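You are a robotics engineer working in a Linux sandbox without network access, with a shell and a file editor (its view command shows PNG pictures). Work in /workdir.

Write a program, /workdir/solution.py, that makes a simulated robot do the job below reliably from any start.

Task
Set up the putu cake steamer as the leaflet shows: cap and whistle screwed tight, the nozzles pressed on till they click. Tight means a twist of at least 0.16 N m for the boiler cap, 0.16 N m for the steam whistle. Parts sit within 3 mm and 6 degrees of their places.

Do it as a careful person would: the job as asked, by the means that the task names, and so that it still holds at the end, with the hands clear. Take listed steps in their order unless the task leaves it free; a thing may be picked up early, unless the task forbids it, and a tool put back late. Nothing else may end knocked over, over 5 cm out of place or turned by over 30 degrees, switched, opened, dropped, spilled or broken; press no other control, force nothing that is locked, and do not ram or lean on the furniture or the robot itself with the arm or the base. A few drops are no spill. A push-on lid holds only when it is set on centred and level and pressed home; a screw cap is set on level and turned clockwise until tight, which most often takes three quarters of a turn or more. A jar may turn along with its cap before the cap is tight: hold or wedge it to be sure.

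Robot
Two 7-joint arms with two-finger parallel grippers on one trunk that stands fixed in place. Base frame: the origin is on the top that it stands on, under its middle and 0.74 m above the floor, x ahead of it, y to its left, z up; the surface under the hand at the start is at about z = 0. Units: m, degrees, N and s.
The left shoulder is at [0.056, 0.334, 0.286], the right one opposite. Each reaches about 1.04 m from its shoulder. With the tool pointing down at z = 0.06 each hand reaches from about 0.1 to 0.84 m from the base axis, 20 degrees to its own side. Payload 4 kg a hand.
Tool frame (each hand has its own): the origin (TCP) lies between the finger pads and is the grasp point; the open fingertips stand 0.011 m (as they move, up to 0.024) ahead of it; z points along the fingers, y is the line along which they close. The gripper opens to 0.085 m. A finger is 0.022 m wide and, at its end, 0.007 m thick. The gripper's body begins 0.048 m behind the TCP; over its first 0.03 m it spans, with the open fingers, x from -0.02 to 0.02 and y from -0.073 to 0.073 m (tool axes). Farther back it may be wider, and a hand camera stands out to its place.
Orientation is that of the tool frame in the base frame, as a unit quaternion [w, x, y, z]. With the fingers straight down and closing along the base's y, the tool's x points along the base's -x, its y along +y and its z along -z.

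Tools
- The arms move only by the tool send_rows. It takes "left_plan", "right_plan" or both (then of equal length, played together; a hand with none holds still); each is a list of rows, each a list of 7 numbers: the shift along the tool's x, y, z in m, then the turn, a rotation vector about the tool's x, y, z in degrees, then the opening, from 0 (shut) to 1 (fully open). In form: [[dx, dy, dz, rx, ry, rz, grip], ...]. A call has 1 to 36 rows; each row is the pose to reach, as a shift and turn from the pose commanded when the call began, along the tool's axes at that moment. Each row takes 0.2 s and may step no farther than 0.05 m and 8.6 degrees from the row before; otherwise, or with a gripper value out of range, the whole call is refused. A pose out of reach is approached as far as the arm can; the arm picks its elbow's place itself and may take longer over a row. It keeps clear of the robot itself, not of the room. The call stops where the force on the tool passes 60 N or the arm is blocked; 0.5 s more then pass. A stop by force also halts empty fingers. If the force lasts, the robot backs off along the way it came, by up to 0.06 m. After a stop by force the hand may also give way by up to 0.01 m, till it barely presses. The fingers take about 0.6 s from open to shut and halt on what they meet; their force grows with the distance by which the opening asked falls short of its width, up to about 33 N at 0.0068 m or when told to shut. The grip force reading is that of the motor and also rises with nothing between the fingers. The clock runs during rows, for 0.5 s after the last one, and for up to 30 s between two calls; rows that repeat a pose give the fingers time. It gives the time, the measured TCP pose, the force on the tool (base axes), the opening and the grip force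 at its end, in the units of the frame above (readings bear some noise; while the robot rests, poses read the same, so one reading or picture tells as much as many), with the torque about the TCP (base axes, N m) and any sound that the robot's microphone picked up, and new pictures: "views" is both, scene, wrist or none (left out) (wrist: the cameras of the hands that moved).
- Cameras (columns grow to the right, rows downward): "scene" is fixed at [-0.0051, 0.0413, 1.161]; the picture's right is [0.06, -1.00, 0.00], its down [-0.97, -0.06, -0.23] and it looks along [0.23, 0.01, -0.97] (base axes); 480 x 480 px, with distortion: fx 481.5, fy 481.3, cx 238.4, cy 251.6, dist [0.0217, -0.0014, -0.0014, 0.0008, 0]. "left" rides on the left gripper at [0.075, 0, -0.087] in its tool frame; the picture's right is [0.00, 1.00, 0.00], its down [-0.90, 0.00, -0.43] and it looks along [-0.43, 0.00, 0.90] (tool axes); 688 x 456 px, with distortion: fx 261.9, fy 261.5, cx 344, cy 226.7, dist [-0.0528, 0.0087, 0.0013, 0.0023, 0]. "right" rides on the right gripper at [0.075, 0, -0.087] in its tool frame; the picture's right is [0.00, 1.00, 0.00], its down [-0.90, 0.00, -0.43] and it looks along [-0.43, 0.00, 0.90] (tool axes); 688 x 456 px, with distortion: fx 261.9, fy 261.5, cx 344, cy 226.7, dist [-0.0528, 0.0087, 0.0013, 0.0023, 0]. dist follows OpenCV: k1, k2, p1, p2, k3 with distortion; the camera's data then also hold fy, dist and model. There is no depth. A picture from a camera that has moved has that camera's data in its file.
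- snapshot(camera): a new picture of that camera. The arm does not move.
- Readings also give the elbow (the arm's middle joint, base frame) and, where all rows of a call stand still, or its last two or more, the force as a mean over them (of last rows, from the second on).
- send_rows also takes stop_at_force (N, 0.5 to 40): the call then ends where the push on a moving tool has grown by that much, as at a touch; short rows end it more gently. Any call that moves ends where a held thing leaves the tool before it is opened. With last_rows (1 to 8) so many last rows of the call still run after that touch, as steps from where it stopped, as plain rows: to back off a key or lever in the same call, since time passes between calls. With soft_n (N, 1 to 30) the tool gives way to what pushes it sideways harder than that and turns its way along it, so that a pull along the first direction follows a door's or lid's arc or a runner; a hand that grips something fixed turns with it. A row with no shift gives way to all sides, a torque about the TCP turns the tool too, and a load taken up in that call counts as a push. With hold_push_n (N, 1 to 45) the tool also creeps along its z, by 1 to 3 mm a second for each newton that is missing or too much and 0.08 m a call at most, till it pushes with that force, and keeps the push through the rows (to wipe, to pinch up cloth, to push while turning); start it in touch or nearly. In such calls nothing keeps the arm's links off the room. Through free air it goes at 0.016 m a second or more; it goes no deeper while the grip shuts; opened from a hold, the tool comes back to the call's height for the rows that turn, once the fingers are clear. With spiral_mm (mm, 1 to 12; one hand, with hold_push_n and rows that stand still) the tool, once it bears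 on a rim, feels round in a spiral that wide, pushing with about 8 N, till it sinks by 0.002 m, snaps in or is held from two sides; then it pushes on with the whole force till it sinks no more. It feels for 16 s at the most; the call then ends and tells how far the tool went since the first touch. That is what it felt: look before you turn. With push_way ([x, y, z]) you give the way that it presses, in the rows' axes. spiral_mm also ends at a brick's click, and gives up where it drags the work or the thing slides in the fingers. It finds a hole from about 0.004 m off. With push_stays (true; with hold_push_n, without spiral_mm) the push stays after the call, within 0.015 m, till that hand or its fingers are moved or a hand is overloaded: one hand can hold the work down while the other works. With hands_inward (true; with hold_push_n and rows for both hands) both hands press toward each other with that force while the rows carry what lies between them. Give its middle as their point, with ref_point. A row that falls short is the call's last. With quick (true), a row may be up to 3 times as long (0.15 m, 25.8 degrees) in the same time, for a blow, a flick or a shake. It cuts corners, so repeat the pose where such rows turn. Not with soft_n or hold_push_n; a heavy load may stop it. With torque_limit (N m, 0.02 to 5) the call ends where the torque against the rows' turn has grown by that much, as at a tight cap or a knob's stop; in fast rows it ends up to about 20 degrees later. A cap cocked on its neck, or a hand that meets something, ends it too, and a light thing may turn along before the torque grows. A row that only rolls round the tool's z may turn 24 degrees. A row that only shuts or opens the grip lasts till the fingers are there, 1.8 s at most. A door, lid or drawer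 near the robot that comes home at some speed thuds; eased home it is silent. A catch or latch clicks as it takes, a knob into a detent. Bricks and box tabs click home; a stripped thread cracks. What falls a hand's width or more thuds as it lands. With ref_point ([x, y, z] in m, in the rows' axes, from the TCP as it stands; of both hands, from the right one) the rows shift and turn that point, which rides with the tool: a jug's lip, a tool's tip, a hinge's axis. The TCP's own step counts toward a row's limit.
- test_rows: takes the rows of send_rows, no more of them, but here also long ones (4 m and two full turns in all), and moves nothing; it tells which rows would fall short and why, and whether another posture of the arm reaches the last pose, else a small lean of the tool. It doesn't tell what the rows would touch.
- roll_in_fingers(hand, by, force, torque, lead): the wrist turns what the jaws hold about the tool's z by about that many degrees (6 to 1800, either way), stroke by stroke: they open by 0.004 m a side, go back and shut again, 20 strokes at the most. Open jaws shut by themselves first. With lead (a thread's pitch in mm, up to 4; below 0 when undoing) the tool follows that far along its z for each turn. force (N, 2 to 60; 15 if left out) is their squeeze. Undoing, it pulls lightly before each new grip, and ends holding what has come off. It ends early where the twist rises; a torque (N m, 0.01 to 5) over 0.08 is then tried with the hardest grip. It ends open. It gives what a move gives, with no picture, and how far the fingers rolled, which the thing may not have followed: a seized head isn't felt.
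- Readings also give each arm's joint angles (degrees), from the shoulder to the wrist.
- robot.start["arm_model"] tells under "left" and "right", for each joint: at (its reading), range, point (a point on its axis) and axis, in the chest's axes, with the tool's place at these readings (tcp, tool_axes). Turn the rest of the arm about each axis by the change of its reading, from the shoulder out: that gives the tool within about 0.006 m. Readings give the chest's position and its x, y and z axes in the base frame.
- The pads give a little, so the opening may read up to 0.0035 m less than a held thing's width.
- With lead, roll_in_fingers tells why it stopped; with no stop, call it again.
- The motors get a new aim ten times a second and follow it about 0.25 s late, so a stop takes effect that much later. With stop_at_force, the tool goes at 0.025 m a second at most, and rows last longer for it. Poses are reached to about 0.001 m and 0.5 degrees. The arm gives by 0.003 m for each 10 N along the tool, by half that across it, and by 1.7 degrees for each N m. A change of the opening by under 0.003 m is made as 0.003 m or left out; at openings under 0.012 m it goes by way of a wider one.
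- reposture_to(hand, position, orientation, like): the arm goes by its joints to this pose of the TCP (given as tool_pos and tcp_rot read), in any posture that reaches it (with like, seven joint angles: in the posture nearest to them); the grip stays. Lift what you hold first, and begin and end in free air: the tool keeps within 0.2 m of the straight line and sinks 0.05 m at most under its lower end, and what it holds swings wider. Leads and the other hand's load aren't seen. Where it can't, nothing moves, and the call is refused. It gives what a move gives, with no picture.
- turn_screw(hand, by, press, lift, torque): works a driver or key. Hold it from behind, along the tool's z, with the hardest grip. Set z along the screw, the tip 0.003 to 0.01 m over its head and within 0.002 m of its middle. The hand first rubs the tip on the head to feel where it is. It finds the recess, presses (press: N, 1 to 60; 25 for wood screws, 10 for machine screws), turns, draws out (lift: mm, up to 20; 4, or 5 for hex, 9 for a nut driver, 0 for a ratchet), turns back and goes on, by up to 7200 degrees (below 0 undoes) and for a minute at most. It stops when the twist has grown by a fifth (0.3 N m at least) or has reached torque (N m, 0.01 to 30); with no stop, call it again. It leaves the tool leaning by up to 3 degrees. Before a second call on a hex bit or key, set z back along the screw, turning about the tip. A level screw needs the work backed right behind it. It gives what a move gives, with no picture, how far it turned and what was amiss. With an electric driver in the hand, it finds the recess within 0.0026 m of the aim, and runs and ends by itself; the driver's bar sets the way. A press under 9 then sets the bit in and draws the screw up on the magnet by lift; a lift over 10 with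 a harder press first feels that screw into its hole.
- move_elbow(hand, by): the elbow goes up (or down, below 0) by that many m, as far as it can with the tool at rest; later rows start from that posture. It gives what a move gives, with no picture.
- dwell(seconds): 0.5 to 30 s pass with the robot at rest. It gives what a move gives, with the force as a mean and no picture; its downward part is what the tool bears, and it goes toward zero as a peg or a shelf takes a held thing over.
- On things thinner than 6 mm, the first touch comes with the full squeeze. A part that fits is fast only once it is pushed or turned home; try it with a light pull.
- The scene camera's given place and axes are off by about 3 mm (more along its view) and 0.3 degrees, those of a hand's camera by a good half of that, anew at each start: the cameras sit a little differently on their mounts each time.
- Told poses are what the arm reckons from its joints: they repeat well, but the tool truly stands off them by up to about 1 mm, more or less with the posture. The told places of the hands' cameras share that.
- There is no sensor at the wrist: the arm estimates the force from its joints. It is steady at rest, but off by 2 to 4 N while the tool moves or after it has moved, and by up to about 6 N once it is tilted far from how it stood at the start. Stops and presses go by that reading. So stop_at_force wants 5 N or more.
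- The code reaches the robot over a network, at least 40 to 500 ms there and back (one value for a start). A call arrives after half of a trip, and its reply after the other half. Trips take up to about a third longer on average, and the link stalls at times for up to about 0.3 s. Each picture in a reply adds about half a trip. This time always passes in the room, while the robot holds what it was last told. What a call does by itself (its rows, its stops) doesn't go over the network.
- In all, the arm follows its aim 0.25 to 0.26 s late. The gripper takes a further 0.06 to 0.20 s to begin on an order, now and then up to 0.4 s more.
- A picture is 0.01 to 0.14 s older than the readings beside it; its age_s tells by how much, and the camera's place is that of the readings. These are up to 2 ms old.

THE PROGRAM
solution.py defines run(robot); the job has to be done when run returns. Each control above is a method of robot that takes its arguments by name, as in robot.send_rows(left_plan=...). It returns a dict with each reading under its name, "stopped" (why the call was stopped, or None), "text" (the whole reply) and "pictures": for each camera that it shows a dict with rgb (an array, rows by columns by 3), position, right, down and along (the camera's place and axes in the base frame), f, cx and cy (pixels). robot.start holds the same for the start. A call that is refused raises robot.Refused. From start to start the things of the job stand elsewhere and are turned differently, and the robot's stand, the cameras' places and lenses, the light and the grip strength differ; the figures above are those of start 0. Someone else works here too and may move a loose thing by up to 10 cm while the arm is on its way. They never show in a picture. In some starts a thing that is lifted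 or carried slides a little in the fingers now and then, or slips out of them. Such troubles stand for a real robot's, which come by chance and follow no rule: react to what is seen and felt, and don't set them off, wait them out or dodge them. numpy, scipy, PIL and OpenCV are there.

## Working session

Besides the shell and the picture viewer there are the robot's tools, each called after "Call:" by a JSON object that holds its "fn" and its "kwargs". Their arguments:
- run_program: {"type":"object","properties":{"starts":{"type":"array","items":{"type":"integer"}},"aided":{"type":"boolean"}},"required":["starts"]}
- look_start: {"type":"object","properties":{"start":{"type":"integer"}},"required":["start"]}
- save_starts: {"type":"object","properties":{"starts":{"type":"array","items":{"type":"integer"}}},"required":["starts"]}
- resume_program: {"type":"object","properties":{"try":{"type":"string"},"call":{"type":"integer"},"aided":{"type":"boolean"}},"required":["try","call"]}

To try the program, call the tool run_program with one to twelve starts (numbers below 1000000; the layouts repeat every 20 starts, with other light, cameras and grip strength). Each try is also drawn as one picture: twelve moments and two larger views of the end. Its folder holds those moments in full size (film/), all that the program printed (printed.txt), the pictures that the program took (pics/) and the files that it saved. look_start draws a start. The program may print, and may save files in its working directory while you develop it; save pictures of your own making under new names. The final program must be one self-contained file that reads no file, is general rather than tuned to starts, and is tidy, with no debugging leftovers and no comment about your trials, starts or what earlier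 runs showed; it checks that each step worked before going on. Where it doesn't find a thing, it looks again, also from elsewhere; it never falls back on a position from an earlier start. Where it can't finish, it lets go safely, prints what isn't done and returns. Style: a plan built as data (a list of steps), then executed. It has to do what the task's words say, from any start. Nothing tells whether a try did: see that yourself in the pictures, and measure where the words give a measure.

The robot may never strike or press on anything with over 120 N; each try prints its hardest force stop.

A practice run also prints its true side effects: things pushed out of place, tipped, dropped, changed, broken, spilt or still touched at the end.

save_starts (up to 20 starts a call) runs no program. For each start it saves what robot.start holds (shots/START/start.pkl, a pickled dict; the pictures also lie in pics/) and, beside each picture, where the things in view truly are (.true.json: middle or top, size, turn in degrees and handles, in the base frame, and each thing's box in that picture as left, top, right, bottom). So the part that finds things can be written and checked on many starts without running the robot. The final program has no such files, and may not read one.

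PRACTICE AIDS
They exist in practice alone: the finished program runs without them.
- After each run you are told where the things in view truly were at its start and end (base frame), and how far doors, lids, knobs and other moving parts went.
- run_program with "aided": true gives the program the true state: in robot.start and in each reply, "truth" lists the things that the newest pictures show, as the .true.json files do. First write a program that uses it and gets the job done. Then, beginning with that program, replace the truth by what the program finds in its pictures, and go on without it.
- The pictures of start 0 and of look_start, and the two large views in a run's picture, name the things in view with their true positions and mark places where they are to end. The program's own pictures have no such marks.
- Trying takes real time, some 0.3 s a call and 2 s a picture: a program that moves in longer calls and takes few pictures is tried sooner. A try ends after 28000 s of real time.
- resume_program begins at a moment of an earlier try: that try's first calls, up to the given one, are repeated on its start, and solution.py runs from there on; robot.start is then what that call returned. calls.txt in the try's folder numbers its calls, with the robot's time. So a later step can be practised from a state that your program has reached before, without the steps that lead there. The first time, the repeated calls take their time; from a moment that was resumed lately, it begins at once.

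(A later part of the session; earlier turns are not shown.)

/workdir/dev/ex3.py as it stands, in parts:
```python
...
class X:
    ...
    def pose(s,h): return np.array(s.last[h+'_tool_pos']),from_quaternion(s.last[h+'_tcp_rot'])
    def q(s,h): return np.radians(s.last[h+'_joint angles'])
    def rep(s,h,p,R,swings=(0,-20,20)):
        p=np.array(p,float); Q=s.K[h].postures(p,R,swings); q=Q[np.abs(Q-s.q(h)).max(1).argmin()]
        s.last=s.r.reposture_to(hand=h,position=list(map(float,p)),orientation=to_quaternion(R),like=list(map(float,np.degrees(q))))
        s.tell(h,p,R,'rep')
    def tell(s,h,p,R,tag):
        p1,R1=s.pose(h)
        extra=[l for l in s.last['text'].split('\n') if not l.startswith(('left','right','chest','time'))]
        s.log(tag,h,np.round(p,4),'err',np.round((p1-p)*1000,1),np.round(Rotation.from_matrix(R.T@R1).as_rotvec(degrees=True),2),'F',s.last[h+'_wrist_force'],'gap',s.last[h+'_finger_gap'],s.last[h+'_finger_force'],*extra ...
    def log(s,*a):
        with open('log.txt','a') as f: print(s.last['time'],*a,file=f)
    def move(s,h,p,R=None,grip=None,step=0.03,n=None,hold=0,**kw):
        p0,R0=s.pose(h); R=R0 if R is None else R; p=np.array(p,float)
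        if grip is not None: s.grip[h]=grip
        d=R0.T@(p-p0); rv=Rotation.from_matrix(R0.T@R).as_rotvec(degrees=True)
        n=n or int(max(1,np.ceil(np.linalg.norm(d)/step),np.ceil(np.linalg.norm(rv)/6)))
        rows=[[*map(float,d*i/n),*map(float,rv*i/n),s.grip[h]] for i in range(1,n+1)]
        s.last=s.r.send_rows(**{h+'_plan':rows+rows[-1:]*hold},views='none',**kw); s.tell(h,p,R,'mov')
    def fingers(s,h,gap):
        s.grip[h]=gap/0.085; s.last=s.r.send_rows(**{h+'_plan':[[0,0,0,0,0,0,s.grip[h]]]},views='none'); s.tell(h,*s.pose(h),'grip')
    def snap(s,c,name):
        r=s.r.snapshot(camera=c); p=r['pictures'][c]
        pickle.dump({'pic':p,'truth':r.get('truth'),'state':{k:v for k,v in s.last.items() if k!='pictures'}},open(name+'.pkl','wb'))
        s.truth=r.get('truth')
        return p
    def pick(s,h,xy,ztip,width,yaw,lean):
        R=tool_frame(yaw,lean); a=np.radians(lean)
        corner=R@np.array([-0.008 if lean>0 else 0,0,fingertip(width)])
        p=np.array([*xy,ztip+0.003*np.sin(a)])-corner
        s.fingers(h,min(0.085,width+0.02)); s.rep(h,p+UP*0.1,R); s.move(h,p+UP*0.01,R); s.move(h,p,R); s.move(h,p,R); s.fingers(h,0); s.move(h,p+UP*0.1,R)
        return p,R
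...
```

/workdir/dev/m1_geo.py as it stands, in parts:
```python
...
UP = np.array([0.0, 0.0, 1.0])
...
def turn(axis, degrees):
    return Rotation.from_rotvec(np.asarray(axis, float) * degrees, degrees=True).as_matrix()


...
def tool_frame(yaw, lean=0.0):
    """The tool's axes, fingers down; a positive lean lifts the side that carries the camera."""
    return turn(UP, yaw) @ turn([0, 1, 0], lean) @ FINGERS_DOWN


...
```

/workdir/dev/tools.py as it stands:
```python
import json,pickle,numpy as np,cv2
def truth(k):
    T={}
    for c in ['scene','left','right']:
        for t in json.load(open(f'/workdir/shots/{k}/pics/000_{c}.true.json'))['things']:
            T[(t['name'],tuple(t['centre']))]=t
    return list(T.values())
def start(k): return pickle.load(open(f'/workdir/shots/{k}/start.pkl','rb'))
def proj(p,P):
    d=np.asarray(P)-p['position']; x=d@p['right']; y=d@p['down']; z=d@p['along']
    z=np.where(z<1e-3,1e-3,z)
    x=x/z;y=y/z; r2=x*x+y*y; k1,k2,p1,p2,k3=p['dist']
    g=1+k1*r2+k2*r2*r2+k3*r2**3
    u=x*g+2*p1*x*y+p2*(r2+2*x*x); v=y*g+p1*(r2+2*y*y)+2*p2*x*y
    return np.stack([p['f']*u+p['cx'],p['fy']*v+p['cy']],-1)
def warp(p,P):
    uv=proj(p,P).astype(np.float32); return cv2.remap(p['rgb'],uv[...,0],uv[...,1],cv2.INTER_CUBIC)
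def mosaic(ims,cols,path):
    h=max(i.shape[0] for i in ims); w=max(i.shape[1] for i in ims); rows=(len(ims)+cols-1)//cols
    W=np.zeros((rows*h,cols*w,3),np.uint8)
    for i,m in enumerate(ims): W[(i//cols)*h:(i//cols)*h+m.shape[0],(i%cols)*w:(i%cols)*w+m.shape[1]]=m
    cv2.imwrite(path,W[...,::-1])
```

View /tmp/m.png

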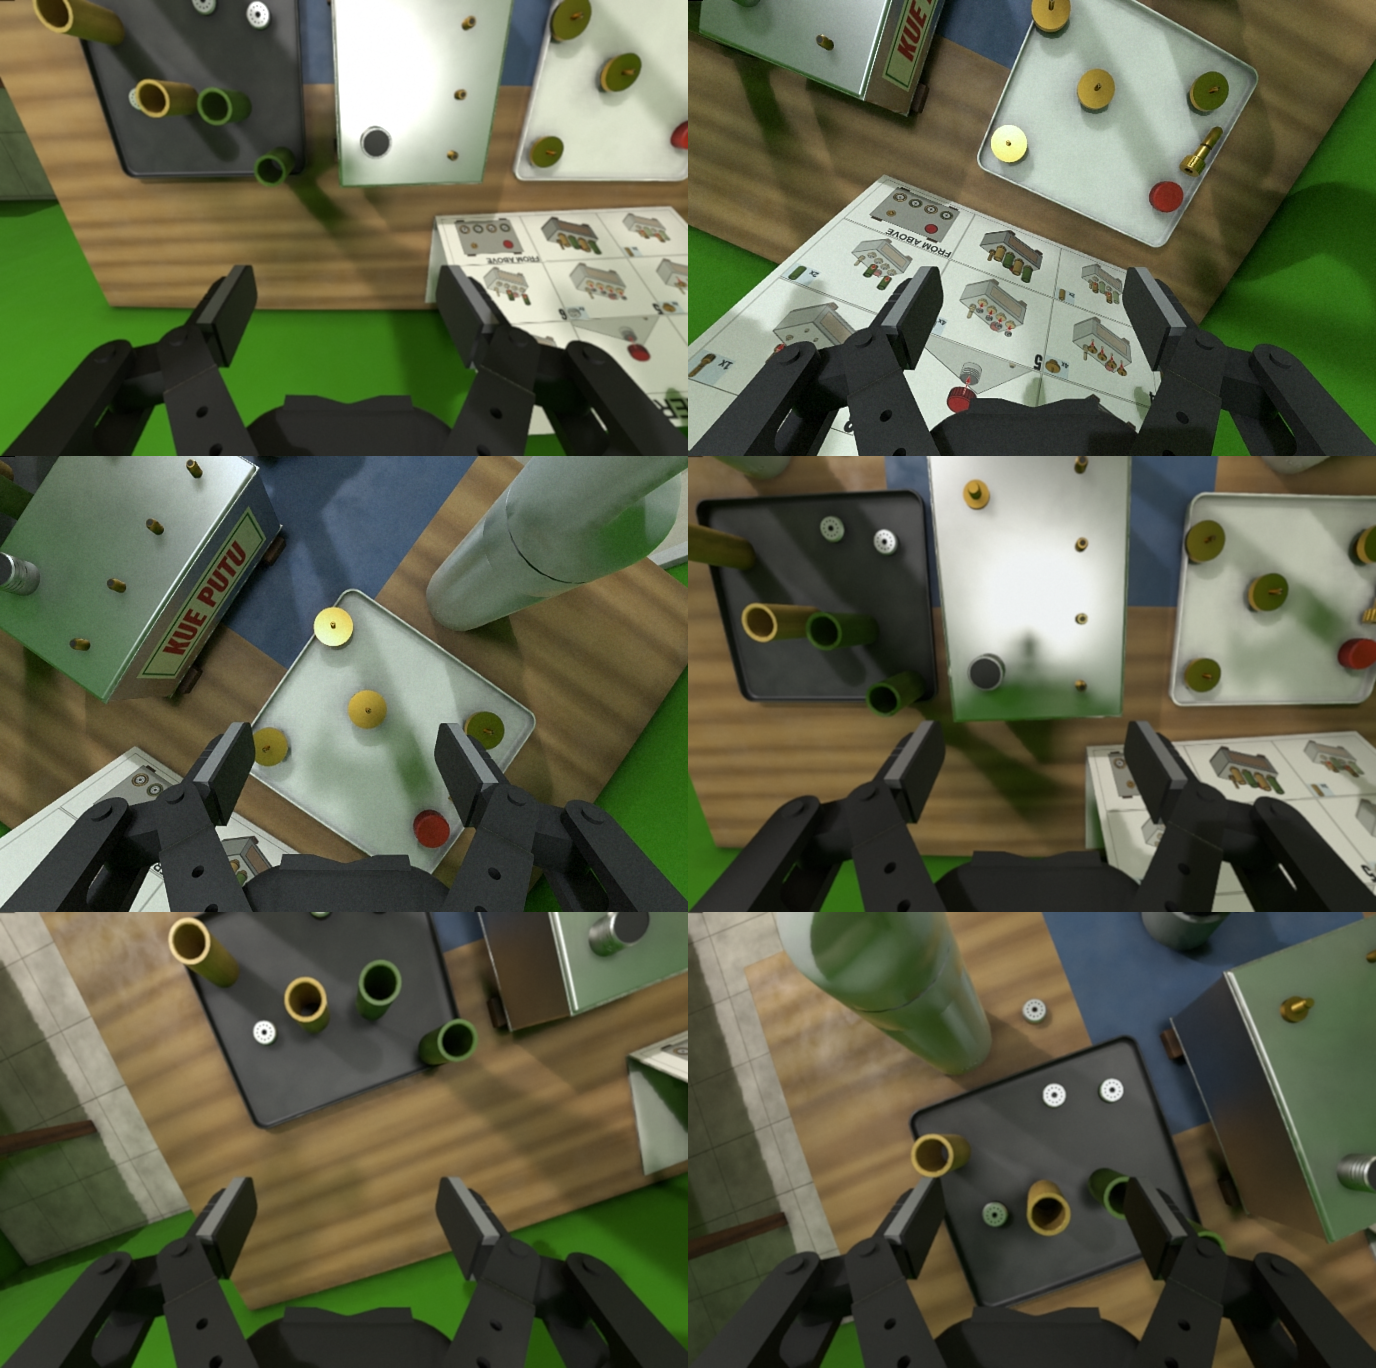

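```bash
cd /workdir/dev && cat ex3.py ex3b.py base.py; cat /tmp/lay.py; python - <<'E'
from tools import *
for t in truth(0): print(t['name'],t['centre'],t['yaw'],t['tilt'])
E
```

```text
import pickle
class X:
    def __init__(s,robot):
        s.r=robot; s.last=robot.start; s.grip={'left':1.,'right':1.}
        s.K={h:Kinematics(robot.start['arm_model'][h],np.array(robot.start['chest position'])) for h in HANDS}
    def pose(s,h): return np.array(s.last[h+'_tool_pos']),from_quaternion(s.last[h+'_tcp_rot'])
    def q(s,h): return np.radians(s.last[h+'_joint angles'])
    def rep(s,h,p,R,swings=(0,-20,20)):
        p=np.array(p,float); Q=s.K[h].postures(p,R,swings); q=Q[np.abs(Q-s.q(h)).max(1).argmin()]
        s.last=s.r.reposture_to(hand=h,position=list(map(float,p)),orientation=to_quaternion(R),like=list(map(float,np.degrees(q))))
        s.tell(h,p,R,'rep')
    def tell(s,h,p,R,tag):
        p1,R1=s.pose(h)
        extra=[l for l in s.last['text'].split('\n') if not l.startswith(('left','right','chest','time'))]
        s.log(tag,h,np.round(p,4),'err',np.round((p1-p)*1000,1),np.round(Rotation.from_matrix(R.T@R1).as_rotvec(degrees=True),2),'F',s.last[h+'_wrist_force'],'gap',s.last[h+'_finger_gap'],s.last[h+'_finger_force'],*extra)
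    def log(s,*a):
        with open('log.txt','a') as f: print(s.last['time'],*a,file=f)
    def move(s,h,p,R=None,grip=None,step=0.03,n=None,hold=0,**kw):
        p0,R0=s.pose(h); R=R0 if R is None else R; p=np.array(p,float)
        if grip is not None: s.grip[h]=grip
        d=R0.T@(p-p0); rv=Rotation.from_matrix(R0.T@R).as_rotvec(degrees=True)
        n=n or int(max(1,np.ceil(np.linalg.norm(d)/step),np.ceil(np.linalg.norm(rv)/6)))
        rows=[[*map(float,d*i/n),*map(float,rv*i/n),s.grip[h]] for i in range(1,n+1)]
        s.last=s.r.send_rows(**{h+'_plan':rows+rows[-1:]*hold},views='none',**kw); s.tell(h,p,R,'mov')
    def fingers(s,h,gap):
        s.grip[h]=gap/0.085; s.last=s.r.send_rows(**{h+'_plan':[[0,0,0,0,0,0,s.grip[h]]]},views='none'); s.tell(h,*s.pose(h),'grip')
    def snap(s,c,name):
        r=s.r.snapshot(camera=c); p=r['pictures'][c]
        pickle.dump({'pic':p,'truth':r.get('truth'),'state':{k:v for k,v in s.last.items() if k!='pictures'}},open(name+'.pkl','wb'))
        s.truth=r.get('truth')
        return p
    def pick(s,h,xy,ztip,width,yaw,lean):
        R=tool_frame(yaw,lean); a=np.radians(lean)
        corner=R@np.array([-0.008 if lean>0 else 0,0,fingertip(width)])
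        p=np.array([*xy,ztip+0.003*np.sin(a)])-corner
        s.fingers(h,min(0.085,width+0.02)); s.rep(h,p+UP*0.1,R); s.move(h,p+UP*0.01,R); s.move(h,p,R); s.move(h,p,R); s.fingers(h,0); s.move(h,p+UP*0.1,R)
        return p,R
    def drop(s,h,p,R,width):
        s.rep(h,p+UP*0.1,R); s.move(h,p+UP*0.01,R); s.move(h,p,R); s.fingers(h,min(0.085,width+0.02)); s.move(h,p+UP*0.1,R)
def run(robot):
    x=X(robot)
    def present(h,name,ahead):
        o='right' if h=='left' else 'left'; sg=1 if h=='left' else -1
        x.snap(h,name+'_own')
        R=tool_frame(-90*sg,0); c=np.array([0.36,0.04*sg,0.33])
        x.rep(h,c+UP*ahead,R)
        Ro=tool_frame(90*sg,-62)
        cam=c+np.array([0,-0.125*sg,0.0])
        x.rep(o,cam-Ro@CAMERA_IN_TOOL+np.array([0,-0.06*sg,0]),Ro,(0,-20,20,-45,45,-70,70))
        x.snap(o,name+'_far')
        R2=turn([1,0,0],-50*sg)@R
        x.move(h,c-R2[:,2]*ahead,R2); x.snap(o,name+'_under')
        x.rep(h,[0.36,0.25*sg,0.3],tool_frame(-30*sg,0))
        x.rep(o,[0.36,-0.25*sg,0.3],tool_frame(30*sg,0))
    x.rep('right',[0.36,-0.25,0.3],tool_frame(30,0))
    for name,h,xy,zt,w,yaw,lean,ah in [('cap','left',(0.412,0.382),0.009,0.043,-15,0,0.02),('noz','left',(0.24,0.306),0.014,0.047,-30,20,0.02),('whi','left',(0.379,0.307),0.007,0.016,68,0,0.02),('disc','right',(0.221,-0.279),0.0055,0.03,40,20,0.02)]:
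        p,R=x.pick(h,xy,zt,w,yaw,lean)
        x.move(h,p+UP*0.25,R)
        present(h,name,ah)
        x.rep(h,p+UP*0.25,R)
        x.drop(h,p,R,w)
        x.move(h,p+UP*0.25,R)
    x.rep('left',[0.36,0.3,0.3],tool_frame(-30,0))
    x.fingers('right',0.085)
    for i,(p,yaw,lean) in enumerate([([0.30,0.10,0.175],0,0),([0.30,-0.02,0.175],0,0),([0.23,0.10,0.18],0,0),([0.23,-0.02,0.18],0,0),([0.26,0.0,0.19],90,-35),([0.33,0.0,0.17],100,-35),([0.32,0.04,0.19],170,-35)]):
        x.rep('right',p,tool_frame(yaw,lean),(0,-20,20,-45,45)); x.snap('right',f'boil{i}')
import numpy as np, cv2, pickle, json
from scipy.spatial.transform import Rotation as Rot
DOWN=np.array([[-1.,0,0],[0,1,0],[0,0,-1]])
def Rz(d): return Rot.from_euler('z',d,degrees=True).as_matrix()
def Ry(d): return Rot.from_euler('y',d,degrees=True).as_matrix()
def Rx(d): return Rot.from_euler('x',d,degrees=True).as_matrix()
def qm(q): return Rot.from_quat([q[1],q[2],q[3],q[0]]).as_matrix()
def mq(R):
    q=Rot.from_matrix(R).as_quat(); return [q[3],q[0],q[1],q[2]]
class X:
    def __init__(s,robot):
        s.r=robot; s.last=robot.start; s.grip={'left':1.,'right':1.}; s.n=0
    def pose(s,h): return np.array(s.last[h+'_tool_pos']),qm(s.last[h+'_tcp_rot'])
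    def rows(s,h,p,R,grip=None,step=0.04,turn=8,n=None):
        p0,R0=s.pose(h)
        if grip is not None: s.grip[h]=grip
        d=R0.T@(np.array(p)-p0); rv=Rot.from_matrix(R0.T@R).as_rotvec(degrees=True)
        n=n or int(max(1,np.ceil(np.linalg.norm(d)/step),np.ceil(np.linalg.norm(rv)/turn)))
        return [[*map(float,d*i/n),*map(float,rv*i/n),s.grip[h]] for i in range(1,n+1)]
    def move(s,h,p,R,grip=None,step=0.04,turn=8,n=None,**kw):
        rows=s.rows(h,p,R,grip,step,turn,n)
        s.last=s.r.send_rows(**{h+'_plan':rows},views='none',**kw)
        p1,R1=s.pose(h)
        print(h,'->',np.round(p,4),'err',np.round((p1-p)*1000,1),np.round(Rot.from_matrix(R.T@R1).as_rotvec(degrees=True),2),'F',s.last[h+'_wrist_force'],'gap',s.last[h+'_finger_gap'],s.last['stopped'],s.last[h+'_joint angles'])
        return s.last
    def snap(s,c,name):
        r=s.r.snapshot(camera=c); p=r['pictures'][c]
        pickle.dump({'pic':p,'truth':r.get('truth'),'state':{k:v for k,v in s.last.items() if k!='pictures'}},open(name+'.pkl','wb'))
        cv2.imwrite(name+'.png',p['rgb'][...,::-1])
        return p
    def look(s,h,target,dist,R,name,off=(0,0)):
        along=R@np.array([-0.43,0,0.903]); cam=np.array(target)-along*dist
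        p=cam-R@np.array([0.075,0,-0.087])
        s.move(h,p,R); return s.snap(h,name)
import json,pickle,numpy as np
for k in range(20):
    T={}
    for c in ['scene','left','right']:
        for t in json.load(open(f'shots/{k}/pics/000_{c}.true.json'))['things']:
            T[(t['name'],tuple(t['centre']))]=t
    s=pickle.load(open(f'shots/{k}/start.pkl','rb'))
    print('==',k,len(T),'L',s['left_tool_pos'],'R',s['right_tool_pos'],'chest',s['chest position'], 'sh',s['arm_model']['left']['point'][0],s['arm_model']['right']['point'][0],'f',s['pictures']['left']['f'],s['pictures']['right']['f'],s['pictures']['left']['rgb'].shape)
    o={}
    for (n,c),t in sorted(T.items()):
        x=f"({c[0]:.2f},{c[1]:.2f},{t['foot_top_z'][0]:.3f})"
        if n in('steamer boiler','steam whistle','steamer leaflet'): x+=f"y{t['yaw']:.0f}"
        if t['tilt']: x+=f"t{t['tilt']}"
        o.setdefault(n.split()[-1] if 'tube' not in n else n[0],[]).append(x)
    print('  ',' '.join(f"{n}:{''.join(v)}" for n,v in o.items()))
steamer boiler [0.27, 0.039, 0.068] 96.0 0
sieve disc [0.106, -0.226, 0.006] 60.0 0
green bamboo tube [0.373, -0.16, 0.042] -9.0 0
sieve disc [0.221, -0.279, 0.01] -135.0 0
yellow bamboo tube [0.303, -0.18, 0.042] 23.0 0
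sieve disc [0.284, -0.268, 0.01] -177.0 0
green bamboo tube [0.362, -0.298, 0.042] 113.0 0
sieve disc [0.24, -0.369, 0.01] -180.0 0
yellow bamboo tube [0.298, -0.361, 0.042] -174.0 0
boiler cap [0.412, 0.382, 0.012] 109.0 0
steam whistle [0.379, 0.307, 0.016] -112.0 97
steam nozzle [0.24, 0.44, 0.022] 180.0 0
steam nozzle [0.314, 0.404, 0.022] 81.0 0
steam nozzle [0.24, 0.306, 0.022] -180.0 0
steam nozzle [0.31, 0.239, 0.022] -180.0 0
steamer leaflet [0.596, 0.339, 0.133] -88.0 0
```

```bash
cd /workdir/dev && cat > ex5.py <<'E'
def run(robot):
    x=X(robot); h='left'
    B=turn(UP,96); c=np.array([0.27,0.039,0])
    at=lambda a,b,z: c+B@np.array([a,b,z])/1000
    def tr(tag):
        x.snap(h,tag); x.log(tag,[(t['name'],t['centre'],t['yaw'],t['tilt'],t['foot_top_z']) for t in x.truth if t['centre'][2]>0.06 and 'leaf' not in t['name']])
    x.rep('right',[0.36,-0.25,0.3],tool_frame(30,0))
    p,R=x.pick(h,(0.412,0.382),0.008,0.043,-15,0)
    x.move(h,p+UP*0.22,R)
    R=tool_frame(-40,0); q=at(-75,45,0); q[2]=p[2]-0.004+0.135
    x.rep(h,q+UP*0.05,R); x.move(h,q+UP*0.006,R,hold=1); tr('cap0')
    x.move(h,q-UP*0.02,R,stop_at_force=6,step=0.004); tr('cap1')
    x.last=robot.send_rows(left_plan=[[0,0,0,0,0,0,0]]*3,hold_push_n=10,views='none'); x.tell(h,q,R,'push'); tr('cap2')
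    x.last=robot.roll_in_fingers(hand=h,by=900,force=30,torque=0.22,lead=3); x.tell(h,q,R,'roll'); tr('cap3')
    x.grip[h]=1; x.move(h,q+UP*0.08,x.pose(h)[1]); tr('cap4')
    for k,(xy,sx) in enumerate([((0.31,0.239),93),((0.314,0.404),31)]):
        x.move(h,x.pose(h)[0]+UP*0.02)
        x.rep(h,[*xy,0.25],tool_frame(-15,0))
        p,R=x.pick(h,xy,0.014,0.047,-15,0)
        x.move(h,p+UP*0.2,R)
        R=tool_frame(-84,0); q=at(sx,-42,0)+np.array([0.002*k,0,0]); q[2]=p[2]-0.004+0.115
        x.rep(h,q+UP*0.06,R); x.move(h,q+UP*0.017,R,hold=1); tr(f'noz{k}0')
        if k==0:
            x.move(h,q-UP*0.01,R,stop_at_force=6,step=0.004); tr(f'noz{k}1')
            x.last=robot.send_rows(left_plan=[[0,0,0,0,0,0,0]]*8,hold_push_n=30,views='none'); x.tell(h,q,R,'push')
        else:
            x.last=robot.send_rows(left_plan=[[0,0,0,0,0,0,0]]*3,hold_push_n=30,spiral_mm=4,views='none'); x.tell(h,q,R,'push')
        print({k:v for k,v in x.last.items() if not k.startswith(('right','chest','truth','text'))})
        tr(f'noz{k}2')
        x.fingers(h,0.07); x.move(h,q+UP*0.08,R); tr(f'noz{k}3')
E
cat m1_geo.py m2_view.py m4_arm.py ex3.py ex5.py > ../solution.py
```

```text
(no output)
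```

Call:
{"fn": "run_program", "kwargs": {"starts": [0], "aided": true}}

```text
start 0: the program crashed; ended at 131 s after 21 calls; force stops 0; side effects: none; picture: runs/007_start0/film.png
truly, at the start (base frame, m): steamer boiler middle [0.27, 0.039, 0.068], turned 96.0 degrees; sieve disc middle [0.106, -0.226, 0.006], turned 60.0 degrees; green bamboo tube middle [0.373, -0.16, 0.042], turned -9.0 degrees; sieve disc middle [0.221, -0.279, 0.01], turned -135.0 degrees; yellow bamboo tube middle [0.303, -0.18, 0.042], turned 23.0 degrees; sieve disc middle [0.284, -0.268, 0.01], turned -177.0 degrees; green bamboo tube middle [0.362, -0.298, 0.042], turned 113.0 degrees; sieve disc middle [0.24, -0.369, 0.01], turned -180.0 degrees; yellow bamboo tube middle [0.298, -0.361, 0.042], turned -174.0 degrees; boiler cap middle [0.412, 0.382, 0.012], turned 109.0 degrees; steam whistle middle [0.379, 0.307, 0.016], turned -112.0 degrees; steam nozzle middle [0.24, 0.44, 0.022], turned 180.0 degrees; steam nozzle middle [0.314, 0.404, 0.022], turned 81.0 degrees; steam nozzle middle [0.24, 0.306, 0.022], turned -180.0 degrees; steam nozzle middle [0.31, 0.239, 0.022], turned -180.0 degrees; steamer leaflet middle [0.596, 0.339, 0.133], turned -88.0 degrees
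truly, at the end (base frame, m): steamer boiler middle [0.27, 0.039, 0.068], turned 96.0 degrees; sieve disc middle [0.106, -0.226, 0.006], turned 60.0 degrees; green bamboo tube middle [0.373, -0.16, 0.042], turned -9.0 degrees; sieve disc middle [0.221, -0.279, 0.01], turned -135.0 degrees; yellow bamboo tube middle [0.303, -0.18, 0.042], turned 23.0 degrees; sieve disc middle [0.284, -0.268, 0.01], turned -177.0 degrees; green bamboo tube middle [0.362, -0.298, 0.042], turned 113.0 degrees; sieve disc middle [0.24, -0.369, 0.01], turned -180.0 degrees; yellow bamboo tube middle [0.298, -0.361, 0.042], turned -174.0 degrees; boiler cap middle [0.233, -0.04, 0.133], turned 26.0 degrees; steam whistle middle [0.377, 0.308, 0.015], turned -171.0 degrees; steam nozzle middle [0.24, 0.44, 0.022], turned -180.0 degrees; steam nozzle middle [0.314, 0.404, 0.022], turned 81.0 degrees; steam nozzle middle [0.24, 0.306, 0.022], turned -180.0 degrees; steam nozzle middle [0.31, 0.239, 0.022], turned -180.0 degrees; black tray middle [0.315, -0.27, 0.007], turned -90.0 degrees
Traceback (most recent call last):
  File "solution.py", line 459, in run
    x.rep(h,[*xy,0.25],tool_frame(-15,0))
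    ~~~~~^^^^^^^^^^^^^^^^^^^^^^^^^^^^^^^^
  File "solution.py", line 411, in rep
    p=np.array(p,float); Q=s.K[h].postures(p,R,swings); q=Q[np.abs(Q-s.q(h)).max(1).argmin()]
                                                            ~~~~~~~~~~~~~~~~~~~~~~~~~~~~~~^^
ValueError: attempt to get argmin of an empty sequence
```

```bash
cd /workdir/runs/007_start0 && cat log.txt | cut -c1-900; cat calls.txt | cut -c1-200; cat printed.txt | head -30 | cut -c1-400
```

```text
16.0 rep right [ 0.36 -0.25  0.3 ] err [ 0.1 -0.5  0.4] [ 0.22  0.06 -0.16] F [2.9, -1.2, 1.3] gap 0.0851 0.1
17.2 grip left [0.4526 0.3005 0.3242] err [0. 0. 0.] [0. 0. 0.] F [-0.2, -0.1, 0.0] gap 0.0632 0.0
33.0 rep left [0.412 0.382 0.13 ] err [0.1 0.  0.1] [0.   0.   0.17] F [0.1, -0.4, 1.2] gap 0.0632 0.1
34.9 mov left [0.412 0.382 0.04 ] err [-0.4  0.1  0.2] [ 0.13  0.1  -0.3 ] F [0.0, -0.7, -1.4] gap 0.0632 0.1
35.9 mov left [0.412 0.382 0.03 ] err [ 0.5 -0.1 -0.6] [0.03 0.23 0.17] F [1.0, -1.3, 1.7] gap 0.0632 0.1
37.0 mov left [0.412 0.382 0.03 ] err [-0.2 -0.3  0.5] [-0.06 -0.45  0.06] F [-0.2, -0.4, -0.8] gap 0.0632 0.1
39.0 grip left [0.4119 0.3818 0.0304] err [0. 0. 0.] [0. 0. 0.] F [0.1, -0.6, -0.9] gap 0.0428 32.5
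40.7 mov left [0.412 0.382 0.13 ] err [0.2 0.1 0.7] [-0.31  0.27 -0.3 ] F [-0.6, -0.1, -2.3] gap 0.0428 32.6
42.4 mov left [0.412 0.382 0.25 ] err [-0.8  0.3 -0.2] [ 0.2  -0.26  0.17] F [0.2, -0.2, -2.3] gap 0.0428 33.0
58.4 rep left [ 0.2331 -0.0403  0.211 ] err [0.5 0.2 0. ] [ 0.    0.   -0.12] F [1.6, 0.5, -2.1] gap 0.0428 32.9
59.9 mov left [ 0.2331 -0.0403  0.167 ] err [-0.9 -0.4  0. ] [ 0.    0.   -0.12] F [-0.2, 0.2, -0.9] gap 0.0428 32.2
59.9 cap0 [('steamer boiler', [0.27, 0.039, 0.068], 96.0, 0, [0.0, 0.135]), ('boiler cap', [0.232, -0.041, 0.149], 84.0, 0, [0.14, 0.157])]
62.4 mov left [ 0.2331 -0.0403  0.141 ] err [-0.5  0.2 13.2] [-0.22  0.08 -0.12] F [1.1, 0.5, 1.3] gap 0.0428 32.8 stopped in row 5 (left hand): the force on the tool changed by as much as was asked; the commanded pose now lies on the row's line, as far along as the tool got
62.4 cap1 [('steamer boiler', [0.27, 0.039, 0.068], 96.0, 0, [0.0, 0.135]), ('boiler cap', [0.233, -0.04, 0.136], 84.0, 0, [0.128, 0.144])]
64.4 push left [ 0.2331 -0.0403  0.161 ] err [-0.5  0.2 -6.8] [-0.11  0.04 -0.01] F [0.5, 2.8, 9.9] gap 0.0428 32.6
64.4 cap2 [('steamer boiler', [0.27, 0.039, 0.068], 96.0, 0, [0.0, 0.135]), ('boiler cap', [0.233, -0.04, 0.136], 85.0, 0, [0.128, 0.144])]
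127.3 roll left [ 0.2331 -0.0403  0.161 ] err [-0.9  0.5 -9. ] [-0.81 -0.47 60.3 ] F [1.1, -0.4, -1.2] gap 0.0635 0.1 fingers rolled: 780.0 strokes: 5
127.3 cap3 [('steamer boiler', [0.27, 0.039, 0.068], 96.0, 0, [0.0, 0.135]), ('boiler cap', [0.233, -0.04, 0.133], 26.0, 0, [0.124, 0.141])]
129.3 mov left [ 0.2331 -0.0403  0.241 ] err [ 0.2 -0.3  1.2] [-0.01 -0.16 -0.  ] F [1.6, -0.6, -3.6] gap 0.0851 0.0
129.3 cap4 [('steamer boiler', [0.27, 0.039, 0.068], 96.0, 0, [0.0, 0.135]), ('boiler cap', [0.233, -0.04, 0.133], 26.0, 0, [0.124, 0.141])]
130.9 mov left [ 0.2333 -0.0406  0.2622] err [ 0.1  0.5 -1. ] [0. 0. 0.] F [1.7, -0.7, -3.2] gap 0.0851 0.2
1 16.0 s reposture_to
2 17.2 s send_rows
3 33.0 s reposture_to
4 34.9 s send_rows
5 35.9 s send_rows
6 37.0 s send_rows
7 39.0 s send_rows
8 40.7 s send_rows
9 42.4 s send_rows
10 58.4 s reposture_to
11 59.9 s send_rows
12 60.2 s snapshot
13 62.4 s send_rows
14 62.8 s snapshot
15 64.4 s send_rows
16 64.8 s snapshot
17 127.3 s roll_in_fingers
18 127.7 s snapshot
19 129.3 s send_rows
20 129.7 s snapshot
21 130.9 s send_rows
Traceback (most recent call last):
  File "solution.py", line 459, in run
    x.rep(h,[*xy,0.25],tool_frame(-15,0))
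    ~~~~~^^^^^^^^^^^^^^^^^^^^^^^^^^^^^^^^
  File "solution.py", line 411, in rep
    p=np.array(p,float); Q=s.K[h].postures(p,R,swings); q=Q[np.abs(Q-s.q(h)).max(1).argmin()]
                                                            ~~~~~~~~~~~~~~~~~~~~~~~~~~~~~~^^
ValueError: attempt to get argmin of an empty sequence
```

View /workdir/runs/007_start0/film.png

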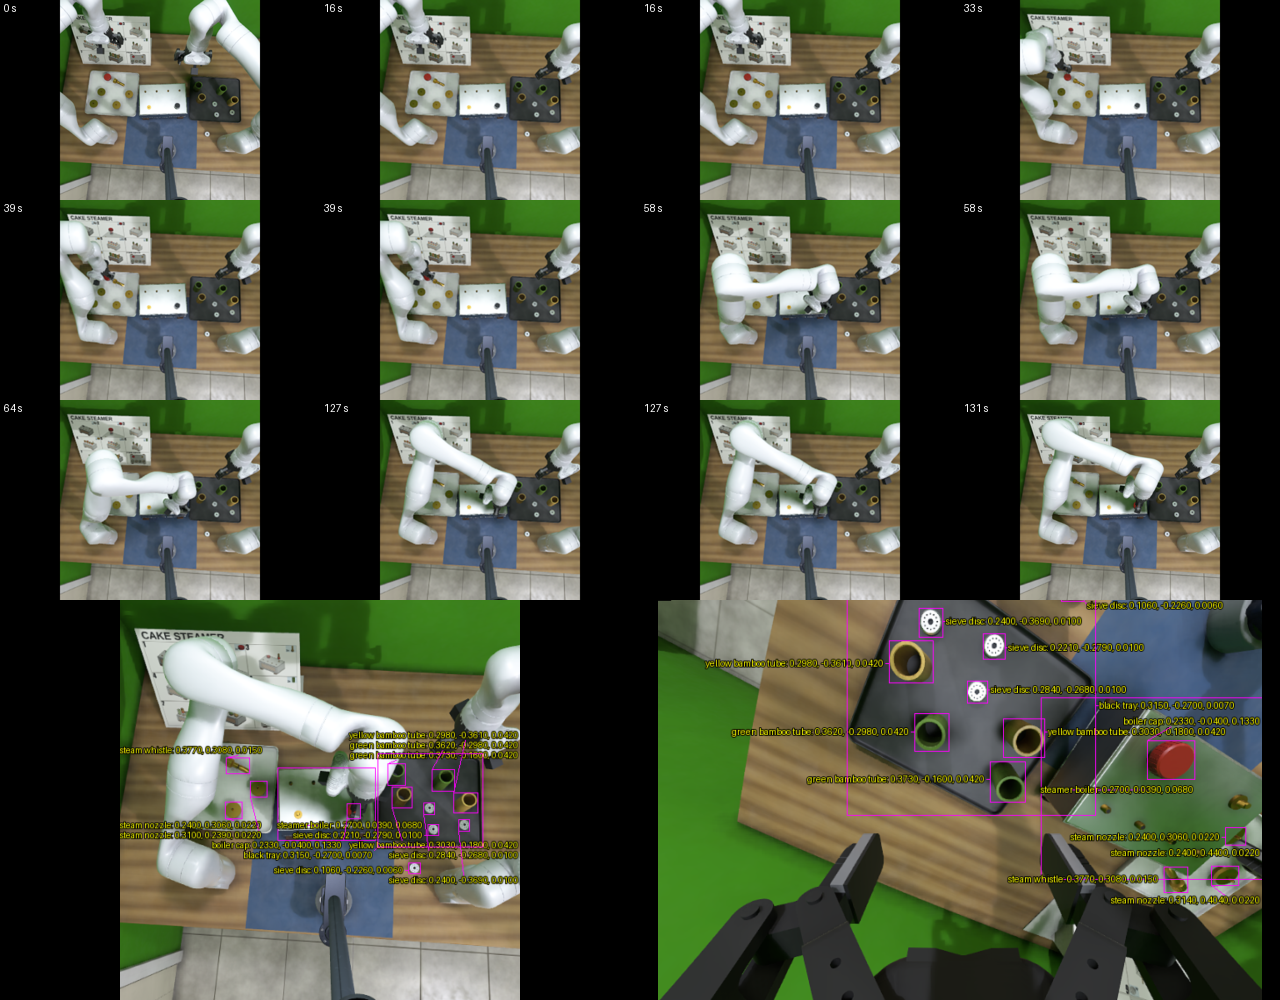

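```bash
cd /workdir/dev && cat > ex5.py <<'E'
def run(robot):
    x=X(robot); h='left'; x.grip[h]=0
    def tr(tag):
        x.snap(h,tag); x.log(tag,[(t['name'],t['centre'],t['yaw'],t['tilt'],t['foot_top_z']) for t in x.truth if t['centre'][2]>0.1 and 'leaf' not in t['name']])
    def show(tag):
        r=x.last; x.log(tag,r[h+'_tool_pos'],'F',r[h+'_wrist_force'],'T',r[h+'_ft_torque'],'gap',r[h+'_finger_gap'],r[h+'_joint angles'],r['stopped'],{k:v for k,v in r.items() if not k.startswith(('left','right','chest','truth','text','pict','stopped','time'))})
    show('start')
    for i in range(9):
        x.last=robot.send_rows(left_plan=[[0,0,0,0,0,12*(j+1),0] for j in range(10)]+[[0,0,0,0,0,120,0]]*2,hold_push_n=6,torque_limit=0.2,views='none'); show('fwd'); tr(f'c{i}')
        stop=x.last['stopped']
        if stop: break
        x.last=robot.send_rows(left_plan=[[0,0,0,0,0,0,0.62]],views='none')
        x.last=robot.send_rows(left_plan=[[0,0,0,0,0,-24*(j+1),0.62] for j in range(5)],views='none')
        x.last=robot.send_rows(left_plan=[[0,0,0,0,0,0,0]],views='none'); show('back')
    x.last=robot.dwell(seconds=1); show('dwell')
    for i in range(6):
        x.last=robot.send_rows(left_plan=[[0,0,0,0,0,3,0]]*3,views='none'); show('more'); 
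    tr('end')
    x.last=robot.send_rows(left_plan=[[0,0,0,0,0,0,0.62]],views='none'); show('open')
    x.last=robot.roll_in_fingers(hand=h,by=120,force=30,torque=0.22,lead=1.5); show('roll'); print(x.last['text']); tr('end2')
E
cat m1_geo.py m2_view.py m4_arm.py ex3.py ex5.py > ../solution.py
```

```text
(no output)
```

Call:
{"fn": "resume_program", "kwargs": {"try": "runs/007_start0", "call": 15, "aided": true}}

```text
start 0: the program ran to its end; ended at 131 s after 23 calls; force stops 0; side effects: none; picture: runs/008_start0/film.png
truly, at the start (base frame, m): steamer boiler middle [0.27, 0.039, 0.068], turned 96.0 degrees; sieve disc middle [0.106, -0.226, 0.006], turned 60.0 degrees; green bamboo tube middle [0.373, -0.16, 0.042], turned -9.0 degrees; sieve disc middle [0.221, -0.279, 0.01], turned -135.0 degrees; yellow bamboo tube middle [0.303, -0.18, 0.042], turned 23.0 degrees; sieve disc middle [0.284, -0.268, 0.01], turned -177.0 degrees; green bamboo tube middle [0.362, -0.298, 0.042], turned 113.0 degrees; sieve disc middle [0.24, -0.369, 0.01], turned -180.0 degrees; yellow bamboo tube middle [0.298, -0.361, 0.042], turned -174.0 degrees; boiler cap middle [0.412, 0.382, 0.012], turned 109.0 degrees; steam whistle middle [0.379, 0.307, 0.016], turned -112.0 degrees; steam nozzle middle [0.24, 0.44, 0.022], turned 180.0 degrees; steam nozzle middle [0.314, 0.404, 0.022], turned 81.0 degrees; steam nozzle middle [0.24, 0.306, 0.022], turned -180.0 degrees; steam nozzle middle [0.31, 0.239, 0.022], turned -180.0 degrees; steamer leaflet middle [0.596, 0.339, 0.133], turned -88.0 degrees
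truly, at the end (base frame, m): steamer boiler middle [0.271, 0.038, 0.068], turned 95.0 degrees; sieve disc middle [0.106, -0.226, 0.006], turned 60.0 degrees; green bamboo tube middle [0.373, -0.16, 0.042], turned -9.0 degrees; sieve disc middle [0.221, -0.279, 0.01], turned -135.0 degrees; yellow bamboo tube middle [0.303, -0.18, 0.042], turned 23.0 degrees; sieve disc middle [0.284, -0.268, 0.01], turned -177.0 degrees; green bamboo tube middle [0.362, -0.298, 0.042], turned 113.0 degrees; sieve disc middle [0.24, -0.369, 0.01], turned -180.0 degrees; yellow bamboo tube middle [0.298, -0.361, 0.042], turned -174.0 degrees; boiler cap middle [0.233, -0.041, 0.134], turned 18.0 degrees; steam whistle middle [0.377, 0.308, 0.015], turned -171.0 degrees; steam nozzle middle [0.24, 0.44, 0.022], turned -180.0 degrees; steam nozzle middle [0.314, 0.404, 0.022], turned 81.0 degrees; steam nozzle middle [0.24, 0.306, 0.022], turned -180.0 degrees; steam nozzle middle [0.31, 0.239, 0.022], turned -180.0 degrees; black tray middle [0.315, -0.27, 0.007], turned -90.0 degrees
time: 130.7
left_tool_pos: [0.232, -0.0406, 0.1487]
left_tcp_rot: [0.0, 0.438, 0.899, -0.001]
left_wrist_force: [1.8, -0.1, -0.5]
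left_mean force: [1.94, 0.02, -0.37]
left_ft_torque: [0.05, 0.38, -0.08]
left_finger_gap: 0.0635
left_finger_force: 0.1
left_joint angles: [23.2, 43.2, -67.4, 106.0, 45.2, 62.9, 124.0]
left_elbow: [0.3241, 0.2271, 0.5969]
right_tool_pos: [0.3601, -0.2503, 0.3005]
right_tcp_rot: [0.001, -0.261, 0.965, -0.002]
right_wrist_force: [2.9, -1.3, 1.3]
right_mean force: [2.82, -1.18, 1.37]
right_ft_torque: [0.09, 0.52, -0.11]
right_finger_gap: 0.0851
right_finger_force: 0.0
right_joint angles: [30.6, 1.1, 16.2, 106.8, -0.1, 72.1, -164.2]
right_elbow: [0.071, -0.3299, 0.706]
chest position: [0.0, 0.0, 0.2857]
chest axes: [[1.0, 0.0, 0.0], [0.0, 1.0, 0.0], [0.0, 0.0, 1.0]]
fingers rolled: 120.0
strokes: 3
```

```bash
cd /workdir/runs/008_start0 && cat log.txt | cut -c1-420
```

```text
64.4 start [0.2324, -0.0403, 0.1542] F [0.5, 2.8, 9.9] T [-0.02, 0.39, 0.0] gap 0.0428 [49.5, 26.0, -21.2, 106.3, 12.0, 50.1, 143.4] None {'arm_model': {'left': {'at': [-44.91, 29.27, -77.62, 88.41, 28.56, 85.38, 146.51], 'range': [[-175.0, 175.0], [-126.0, 126.0], [-175.0, 175.0], [2.0, 145.0], [-175.0, 175.0], [-117.0, 117.0], [-175.0, 175.0]], 'point': [[0.06, 0.33, -0.1283], [0.0562, 0.3338, 0.0], [0.1245, 0.4109
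68.0 fwd [0.232, -0.0413, 0.1526] F [-2.1, -3.8, -1.7] T [-0.12, -0.01, -0.06] gap 0.0425 [26.7, 85.2, -117.0, 105.7, 77.1, 113.9, 176.6] None {}
68.0 c0 [('boiler cap', [0.233, -0.041, 0.136], -5.0, 0, [0.127, 0.144])]
74.2 back [0.2326, -0.0409, 0.1528] F [-0.5, -2.4, -1.4] T [-0.09, 0.07, -0.13] gap 0.0425 [29.3, 35.1, -53.4, 105.9, 33.7, 56.3, 95.8] None {}
81.5 fwd [0.2324, -0.0407, 0.152] F [-0.9, -2.5, 5.7] T [-0.06, 0.09, -0.08] gap 0.0425 [26.7, 85.1, -116.7, 105.7, 77.0, 113.8, 176.6] None {}
81.5 c1 [('boiler cap', [0.233, -0.041, 0.135], -124.0, 0, [0.127, 0.143])]
88.3 back [0.2328, -0.041, 0.1494] F [1.5, -2.8, -2.3] T [0.0, 0.27, -0.13] gap 0.0428 [29.3, 35.5, -53.6, 106.1, 34.5, 56.0, 94.9] None {}
92.6 fwd [0.2324, -0.0413, 0.1492] F [1.4, -1.4, 1.4] T [0.08, 0.41, -0.07] gap 0.0428 [21.3, 47.3, -73.5, 106.0, 49.9, 67.0, 162.1] stopped in row 8 (left hand): the torque grew by the amount asked; the commanded pose is now the measured one {}
92.6 c2 [('boiler cap', [0.233, -0.041, 0.135], 155.0, 0, [0.127, 0.143])]
95.1 dwell [0.2324, -0.0413, 0.1492] F [1.7, -0.7, 1.4] T [0.1, 0.39, -0.08] gap 0.0428 [21.3, 47.3, -73.5, 106.0, 49.9, 67.0, 162.1] None {}
96.6 more [0.2324, -0.0413, 0.1492] F [0.9, 0.3, -1.4] T [0.0, 0.31, 0.05] gap 0.0428 [21.2, 47.7, -74.0, 105.9, 50.3, 67.4, 164.2] None {}
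98.1 more [0.2323, -0.0413, 0.1492] F [0.7, 0.3, -0.6] T [0.0, 0.16, 0.08] gap 0.0428 [21.0, 48.2, -74.7, 105.9, 50.8, 67.9, 166.8] None {}
99.5 more [0.2323, -0.0413, 0.1491] F [-1.7, 0.4, -0.2] T [-0.06, -0.15, 0.09] gap 0.0428 [20.9, 48.7, -75.4, 105.9, 51.3, 68.4, 169.6] None {}
101.0 more [0.2323, -0.0413, 0.1491] F [0.6, 2.6, -1.4] T [-0.4, 0.22, 0.02] gap 0.0428 [20.4, 50.4, -77.5, 105.9, 53.0, 70.2, 170.9] None {}
102.5 more [0.2323, -0.0413, 0.1491] F [1.1, -0.6, 0.0] T [0.11, 0.32, 0.05] gap 0.0428 [20.1, 52.1, -79.6, 105.9, 54.6, 72.0, 172.5] None {}
104.0 more [0.2323, -0.0413, 0.1491] F [0.4, -0.5, -0.5] T [0.05, 0.15, -0.07] gap 0.0428 [19.8, 53.9, -81.8, 105.9, 56.2, 73.9, 173.8] None {}
104.0 end [('boiler cap', [0.233, -0.041, 0.135], 138.0, 0, [0.126, 0.143])]
106.0 open [0.2322, -0.0413, 0.1491] F [0.3, -0.6, -0.6] T [0.05, 0.16, -0.09] gap 0.0524 [19.8, 53.9, -81.8, 105.9, 56.2, 73.9, 173.8] None {}
130.7 roll [0.232, -0.0406, 0.1487] F [1.8, -0.1, -0.5] T [0.05, 0.38, -0.08] gap 0.0635 [23.2, 43.2, -67.4, 106.0, 45.2, 62.9, 124.0] None {'fingers rolled': 120.0, 'strokes': 3}
130.7 end2 [('boiler cap', [0.233, -0.041, 0.134], 18.0, 0, [0.126, 0.142])]
```

```bash
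cd /workdir/dev && cat > ex5.py <<'E'
def run(robot):
    x=X(robot); h='left'; x.grip[h]=0
    def tr(tag):
        x.snap(h,tag); x.log(tag,[(t['name'],t['centre'],t['yaw'],t['tilt'],t['foot_top_z']) for t in x.truth if t['centre'][2]>0.1 and 'leaf' not in t['name']])
    def show(tag):
        r=x.last; x.log(tag,r[h+'_tool_pos'],'F',r[h+'_wrist_force'],'T',r[h+'_ft_torque'],'gap',r[h+'_finger_gap'],r[h+'_joint angles'],r['stopped'],{k:v for k,v in r.items() if not k.startswith(('left','right','chest','truth','text','pict','stopped','time','arm_'))})
    x.last=robot.send_rows(left_plan=[[0,0,0,0,0,0,0.7]],views='none')
    x.last=robot.send_rows(left_plan=[[0,0,0,0,0,-24*(j+1),0.7] for j in range(7)],views='none'); show('back')
    for i in range(6):
        x.last=robot.roll_in_fingers(hand=h,by=480,force=30,torque=0.22,lead=2); show('roll'); tr(f'c{i}')
        if x.last['stopped'] or x.last['fingers rolled']<470: break
    x.last=robot.roll_in_fingers(hand=h,by=120,force=30,torque=0.22,lead=2); show('roll'); tr(f'd')
    x.last=robot.roll_in_fingers(hand=h,by=120,force=30,torque=0.35,lead=2); show('roll'); tr(f'e')
    x.last=robot.roll_in_fingers(hand=h,by=120,force=30,torque=0.6,lead=2); show('roll'); tr(f'f')
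    x.last=robot.roll_in_fingers(hand=h,by=120,force=30,torque=1.5,lead=2); show('roll'); tr(f'g')
E
cat m1_geo.py m2_view.py m4_arm.py ex3.py ex5.py > ../solution.py
```

```text
(no output)
```

Call:
{"fn": "resume_program", "kwargs": {"try": "runs/007_start0", "call": 15, "aided": true}}

```text
start 0: the program ran to its end; ended at 245 s after 16 calls; force stops 0; side effects: none; picture: runs/009_start0/film.png
truly, at the start (base frame, m): steamer boiler middle [0.27, 0.039, 0.068], turned 96.0 degrees; sieve disc middle [0.106, -0.226, 0.006], turned 60.0 degrees; green bamboo tube middle [0.373, -0.16, 0.042], turned -9.0 degrees; sieve disc middle [0.221, -0.279, 0.01], turned -135.0 degrees; yellow bamboo tube middle [0.303, -0.18, 0.042], turned 23.0 degrees; sieve disc middle [0.284, -0.268, 0.01], turned -177.0 degrees; green bamboo tube middle [0.362, -0.298, 0.042], turned 113.0 degrees; sieve disc middle [0.24, -0.369, 0.01], turned -180.0 degrees; yellow bamboo tube middle [0.298, -0.361, 0.042], turned -174.0 degrees; boiler cap middle [0.412, 0.382, 0.012], turned 109.0 degrees; steam whistle middle [0.379, 0.307, 0.016], turned -112.0 degrees; steam nozzle middle [0.24, 0.44, 0.022], turned 180.0 degrees; steam nozzle middle [0.314, 0.404, 0.022], turned 81.0 degrees; steam nozzle middle [0.24, 0.306, 0.022], turned -180.0 degrees; steam nozzle middle [0.31, 0.239, 0.022], turned -180.0 degrees; steamer leaflet middle [0.596, 0.339, 0.133], turned -88.0 degrees
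truly, at the end (base frame, m): steamer boiler middle [0.27, 0.039, 0.068], turned 95.0 degrees; sieve disc middle [0.106, -0.226, 0.006], turned 60.0 degrees; green bamboo tube middle [0.373, -0.16, 0.042], turned -9.0 degrees; sieve disc middle [0.221, -0.279, 0.01], turned -135.0 degrees; yellow bamboo tube middle [0.303, -0.18, 0.042], turned 23.0 degrees; sieve disc middle [0.284, -0.268, 0.01], turned -177.0 degrees; green bamboo tube middle [0.362, -0.298, 0.042], turned 113.0 degrees; sieve disc middle [0.24, -0.369, 0.01], turned -180.0 degrees; yellow bamboo tube middle [0.298, -0.361, 0.042], turned -174.0 degrees; boiler cap middle [0.232, -0.04, 0.131], turned 84.0 degrees; steam whistle middle [0.377, 0.308, 0.015], turned -171.0 degrees; steam nozzle middle [0.314, 0.404, 0.022], turned 81.0 degrees; steam nozzle middle [0.24, 0.306, 0.022], turned -180.0 degrees; steam nozzle middle [0.31, 0.239, 0.022], turned -180.0 degrees; black tray middle [0.315, -0.27, 0.007], turned -90.0 degrees; white tray middle [0.315, 0.34, 0.007], turned -90.0 degrees
```

```bash
cd /workdir/runs/009_start0 && cat log.txt | cut -c1-520
```

```text
69.3 back [0.2326, -0.0405, 0.1502] F [1.1, 1.2, -0.3] T [-0.2, 0.26, -0.03] gap 0.0596 [112.2, 44.4, 77.7, 109.1, -47.7, 67.9, 35.1] None {}
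113.3 roll [0.2324, -0.0399, 0.1488] F [1.1, 1.7, -2.2] T [-0.35, 0.19, -0.02] gap 0.0632 [36.2, 31.2, -41.8, 106.2, 26.2, 52.7, 81.2] None {'fingers rolled': 480.0, 'strokes': 4}
113.3 c0 [('boiler cap', [0.232, -0.04, 0.134], -36.0, 0, [0.126, 0.142])]
160.8 roll [0.2318, -0.0409, 0.147] F [0.4, 1.1, -0.3] T [-0.17, 0.09, -0.06] gap 0.0632 [45.0, 27.9, -28.5, 106.8, 17.8, 49.7, 29.0] None {'fingers rolled': 480.0, 'strokes': 5}
160.8 c1 [('boiler cap', [0.232, -0.04, 0.132], -156.0, 0, [0.124, 0.14])]
177.9 roll [0.2321, -0.04, 0.1468] F [1.3, -0.1, -1.1] T [0.04, 0.29, 0.02] gap 0.0632 [35.1, 31.5, -43.7, 107.1, 28.2, 51.9, 74.1] the twist at the wrist rose to the torque asked for {'fingers rolled': 113.0, 'strokes': 3}
177.9 c2 [('boiler cap', [0.232, -0.04, 0.132], 89.0, 0, [0.123, 0.14])]
190.9 roll [0.2316, -0.0402, 0.1472] F [1.3, 1.2, -0.2] T [-0.09, 0.37, -0.09] gap 0.0632 [34.9, 31.8, -44.2, 107.0, 28.6, 52.3, 75.6] the twist at the wrist rose to the torque asked for {'fingers rolled': 2.0, 'strokes': 2}
190.9 d [('boiler cap', [0.232, -0.04, 0.131], 87.0, 0, [0.123, 0.14])]
204.1 roll [0.2321, -0.0401, 0.1469] F [1.2, 0.9, -1.6] T [-0.01, 0.34, -0.04] gap 0.0625 [33.6, 32.6, -46.2, 106.9, 29.9, 52.9, 81.4] the twist at the wrist rose to the torque asked for {'fingers rolled': 1.0, 'strokes': 2}
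204.1 e [('boiler cap', [0.232, -0.04, 0.131], 85.0, 0, [0.123, 0.14])]
217.4 roll [0.2329, -0.04, 0.147] F [0.9, -0.5, -0.2] T [0.14, 0.15, -0.12] gap 0.0628 [32.2, 33.4, -48.4, 106.8, 31.4, 53.6, 87.9] the twist at the wrist rose to the torque asked for {'fingers rolled': 2.0, 'strokes': 2}
217.4 f [('boiler cap', [0.232, -0.04, 0.131], 87.0, 0, [0.123, 0.14])]
243.9 roll [0.2312, -0.04, 0.1478] F [1.3, 0.2, -2.4] T [-0.03, 0.26, -0.05] gap 0.0641 [31.8, 33.2, -48.8, 107.2, 31.4, 53.2, 87.3] None {'fingers rolled': 120.0, 'strokes': 4}
243.9 g [('boiler cap', [0.232, -0.04, 0.131], 84.0, 0, [0.123, 0.14])]
```

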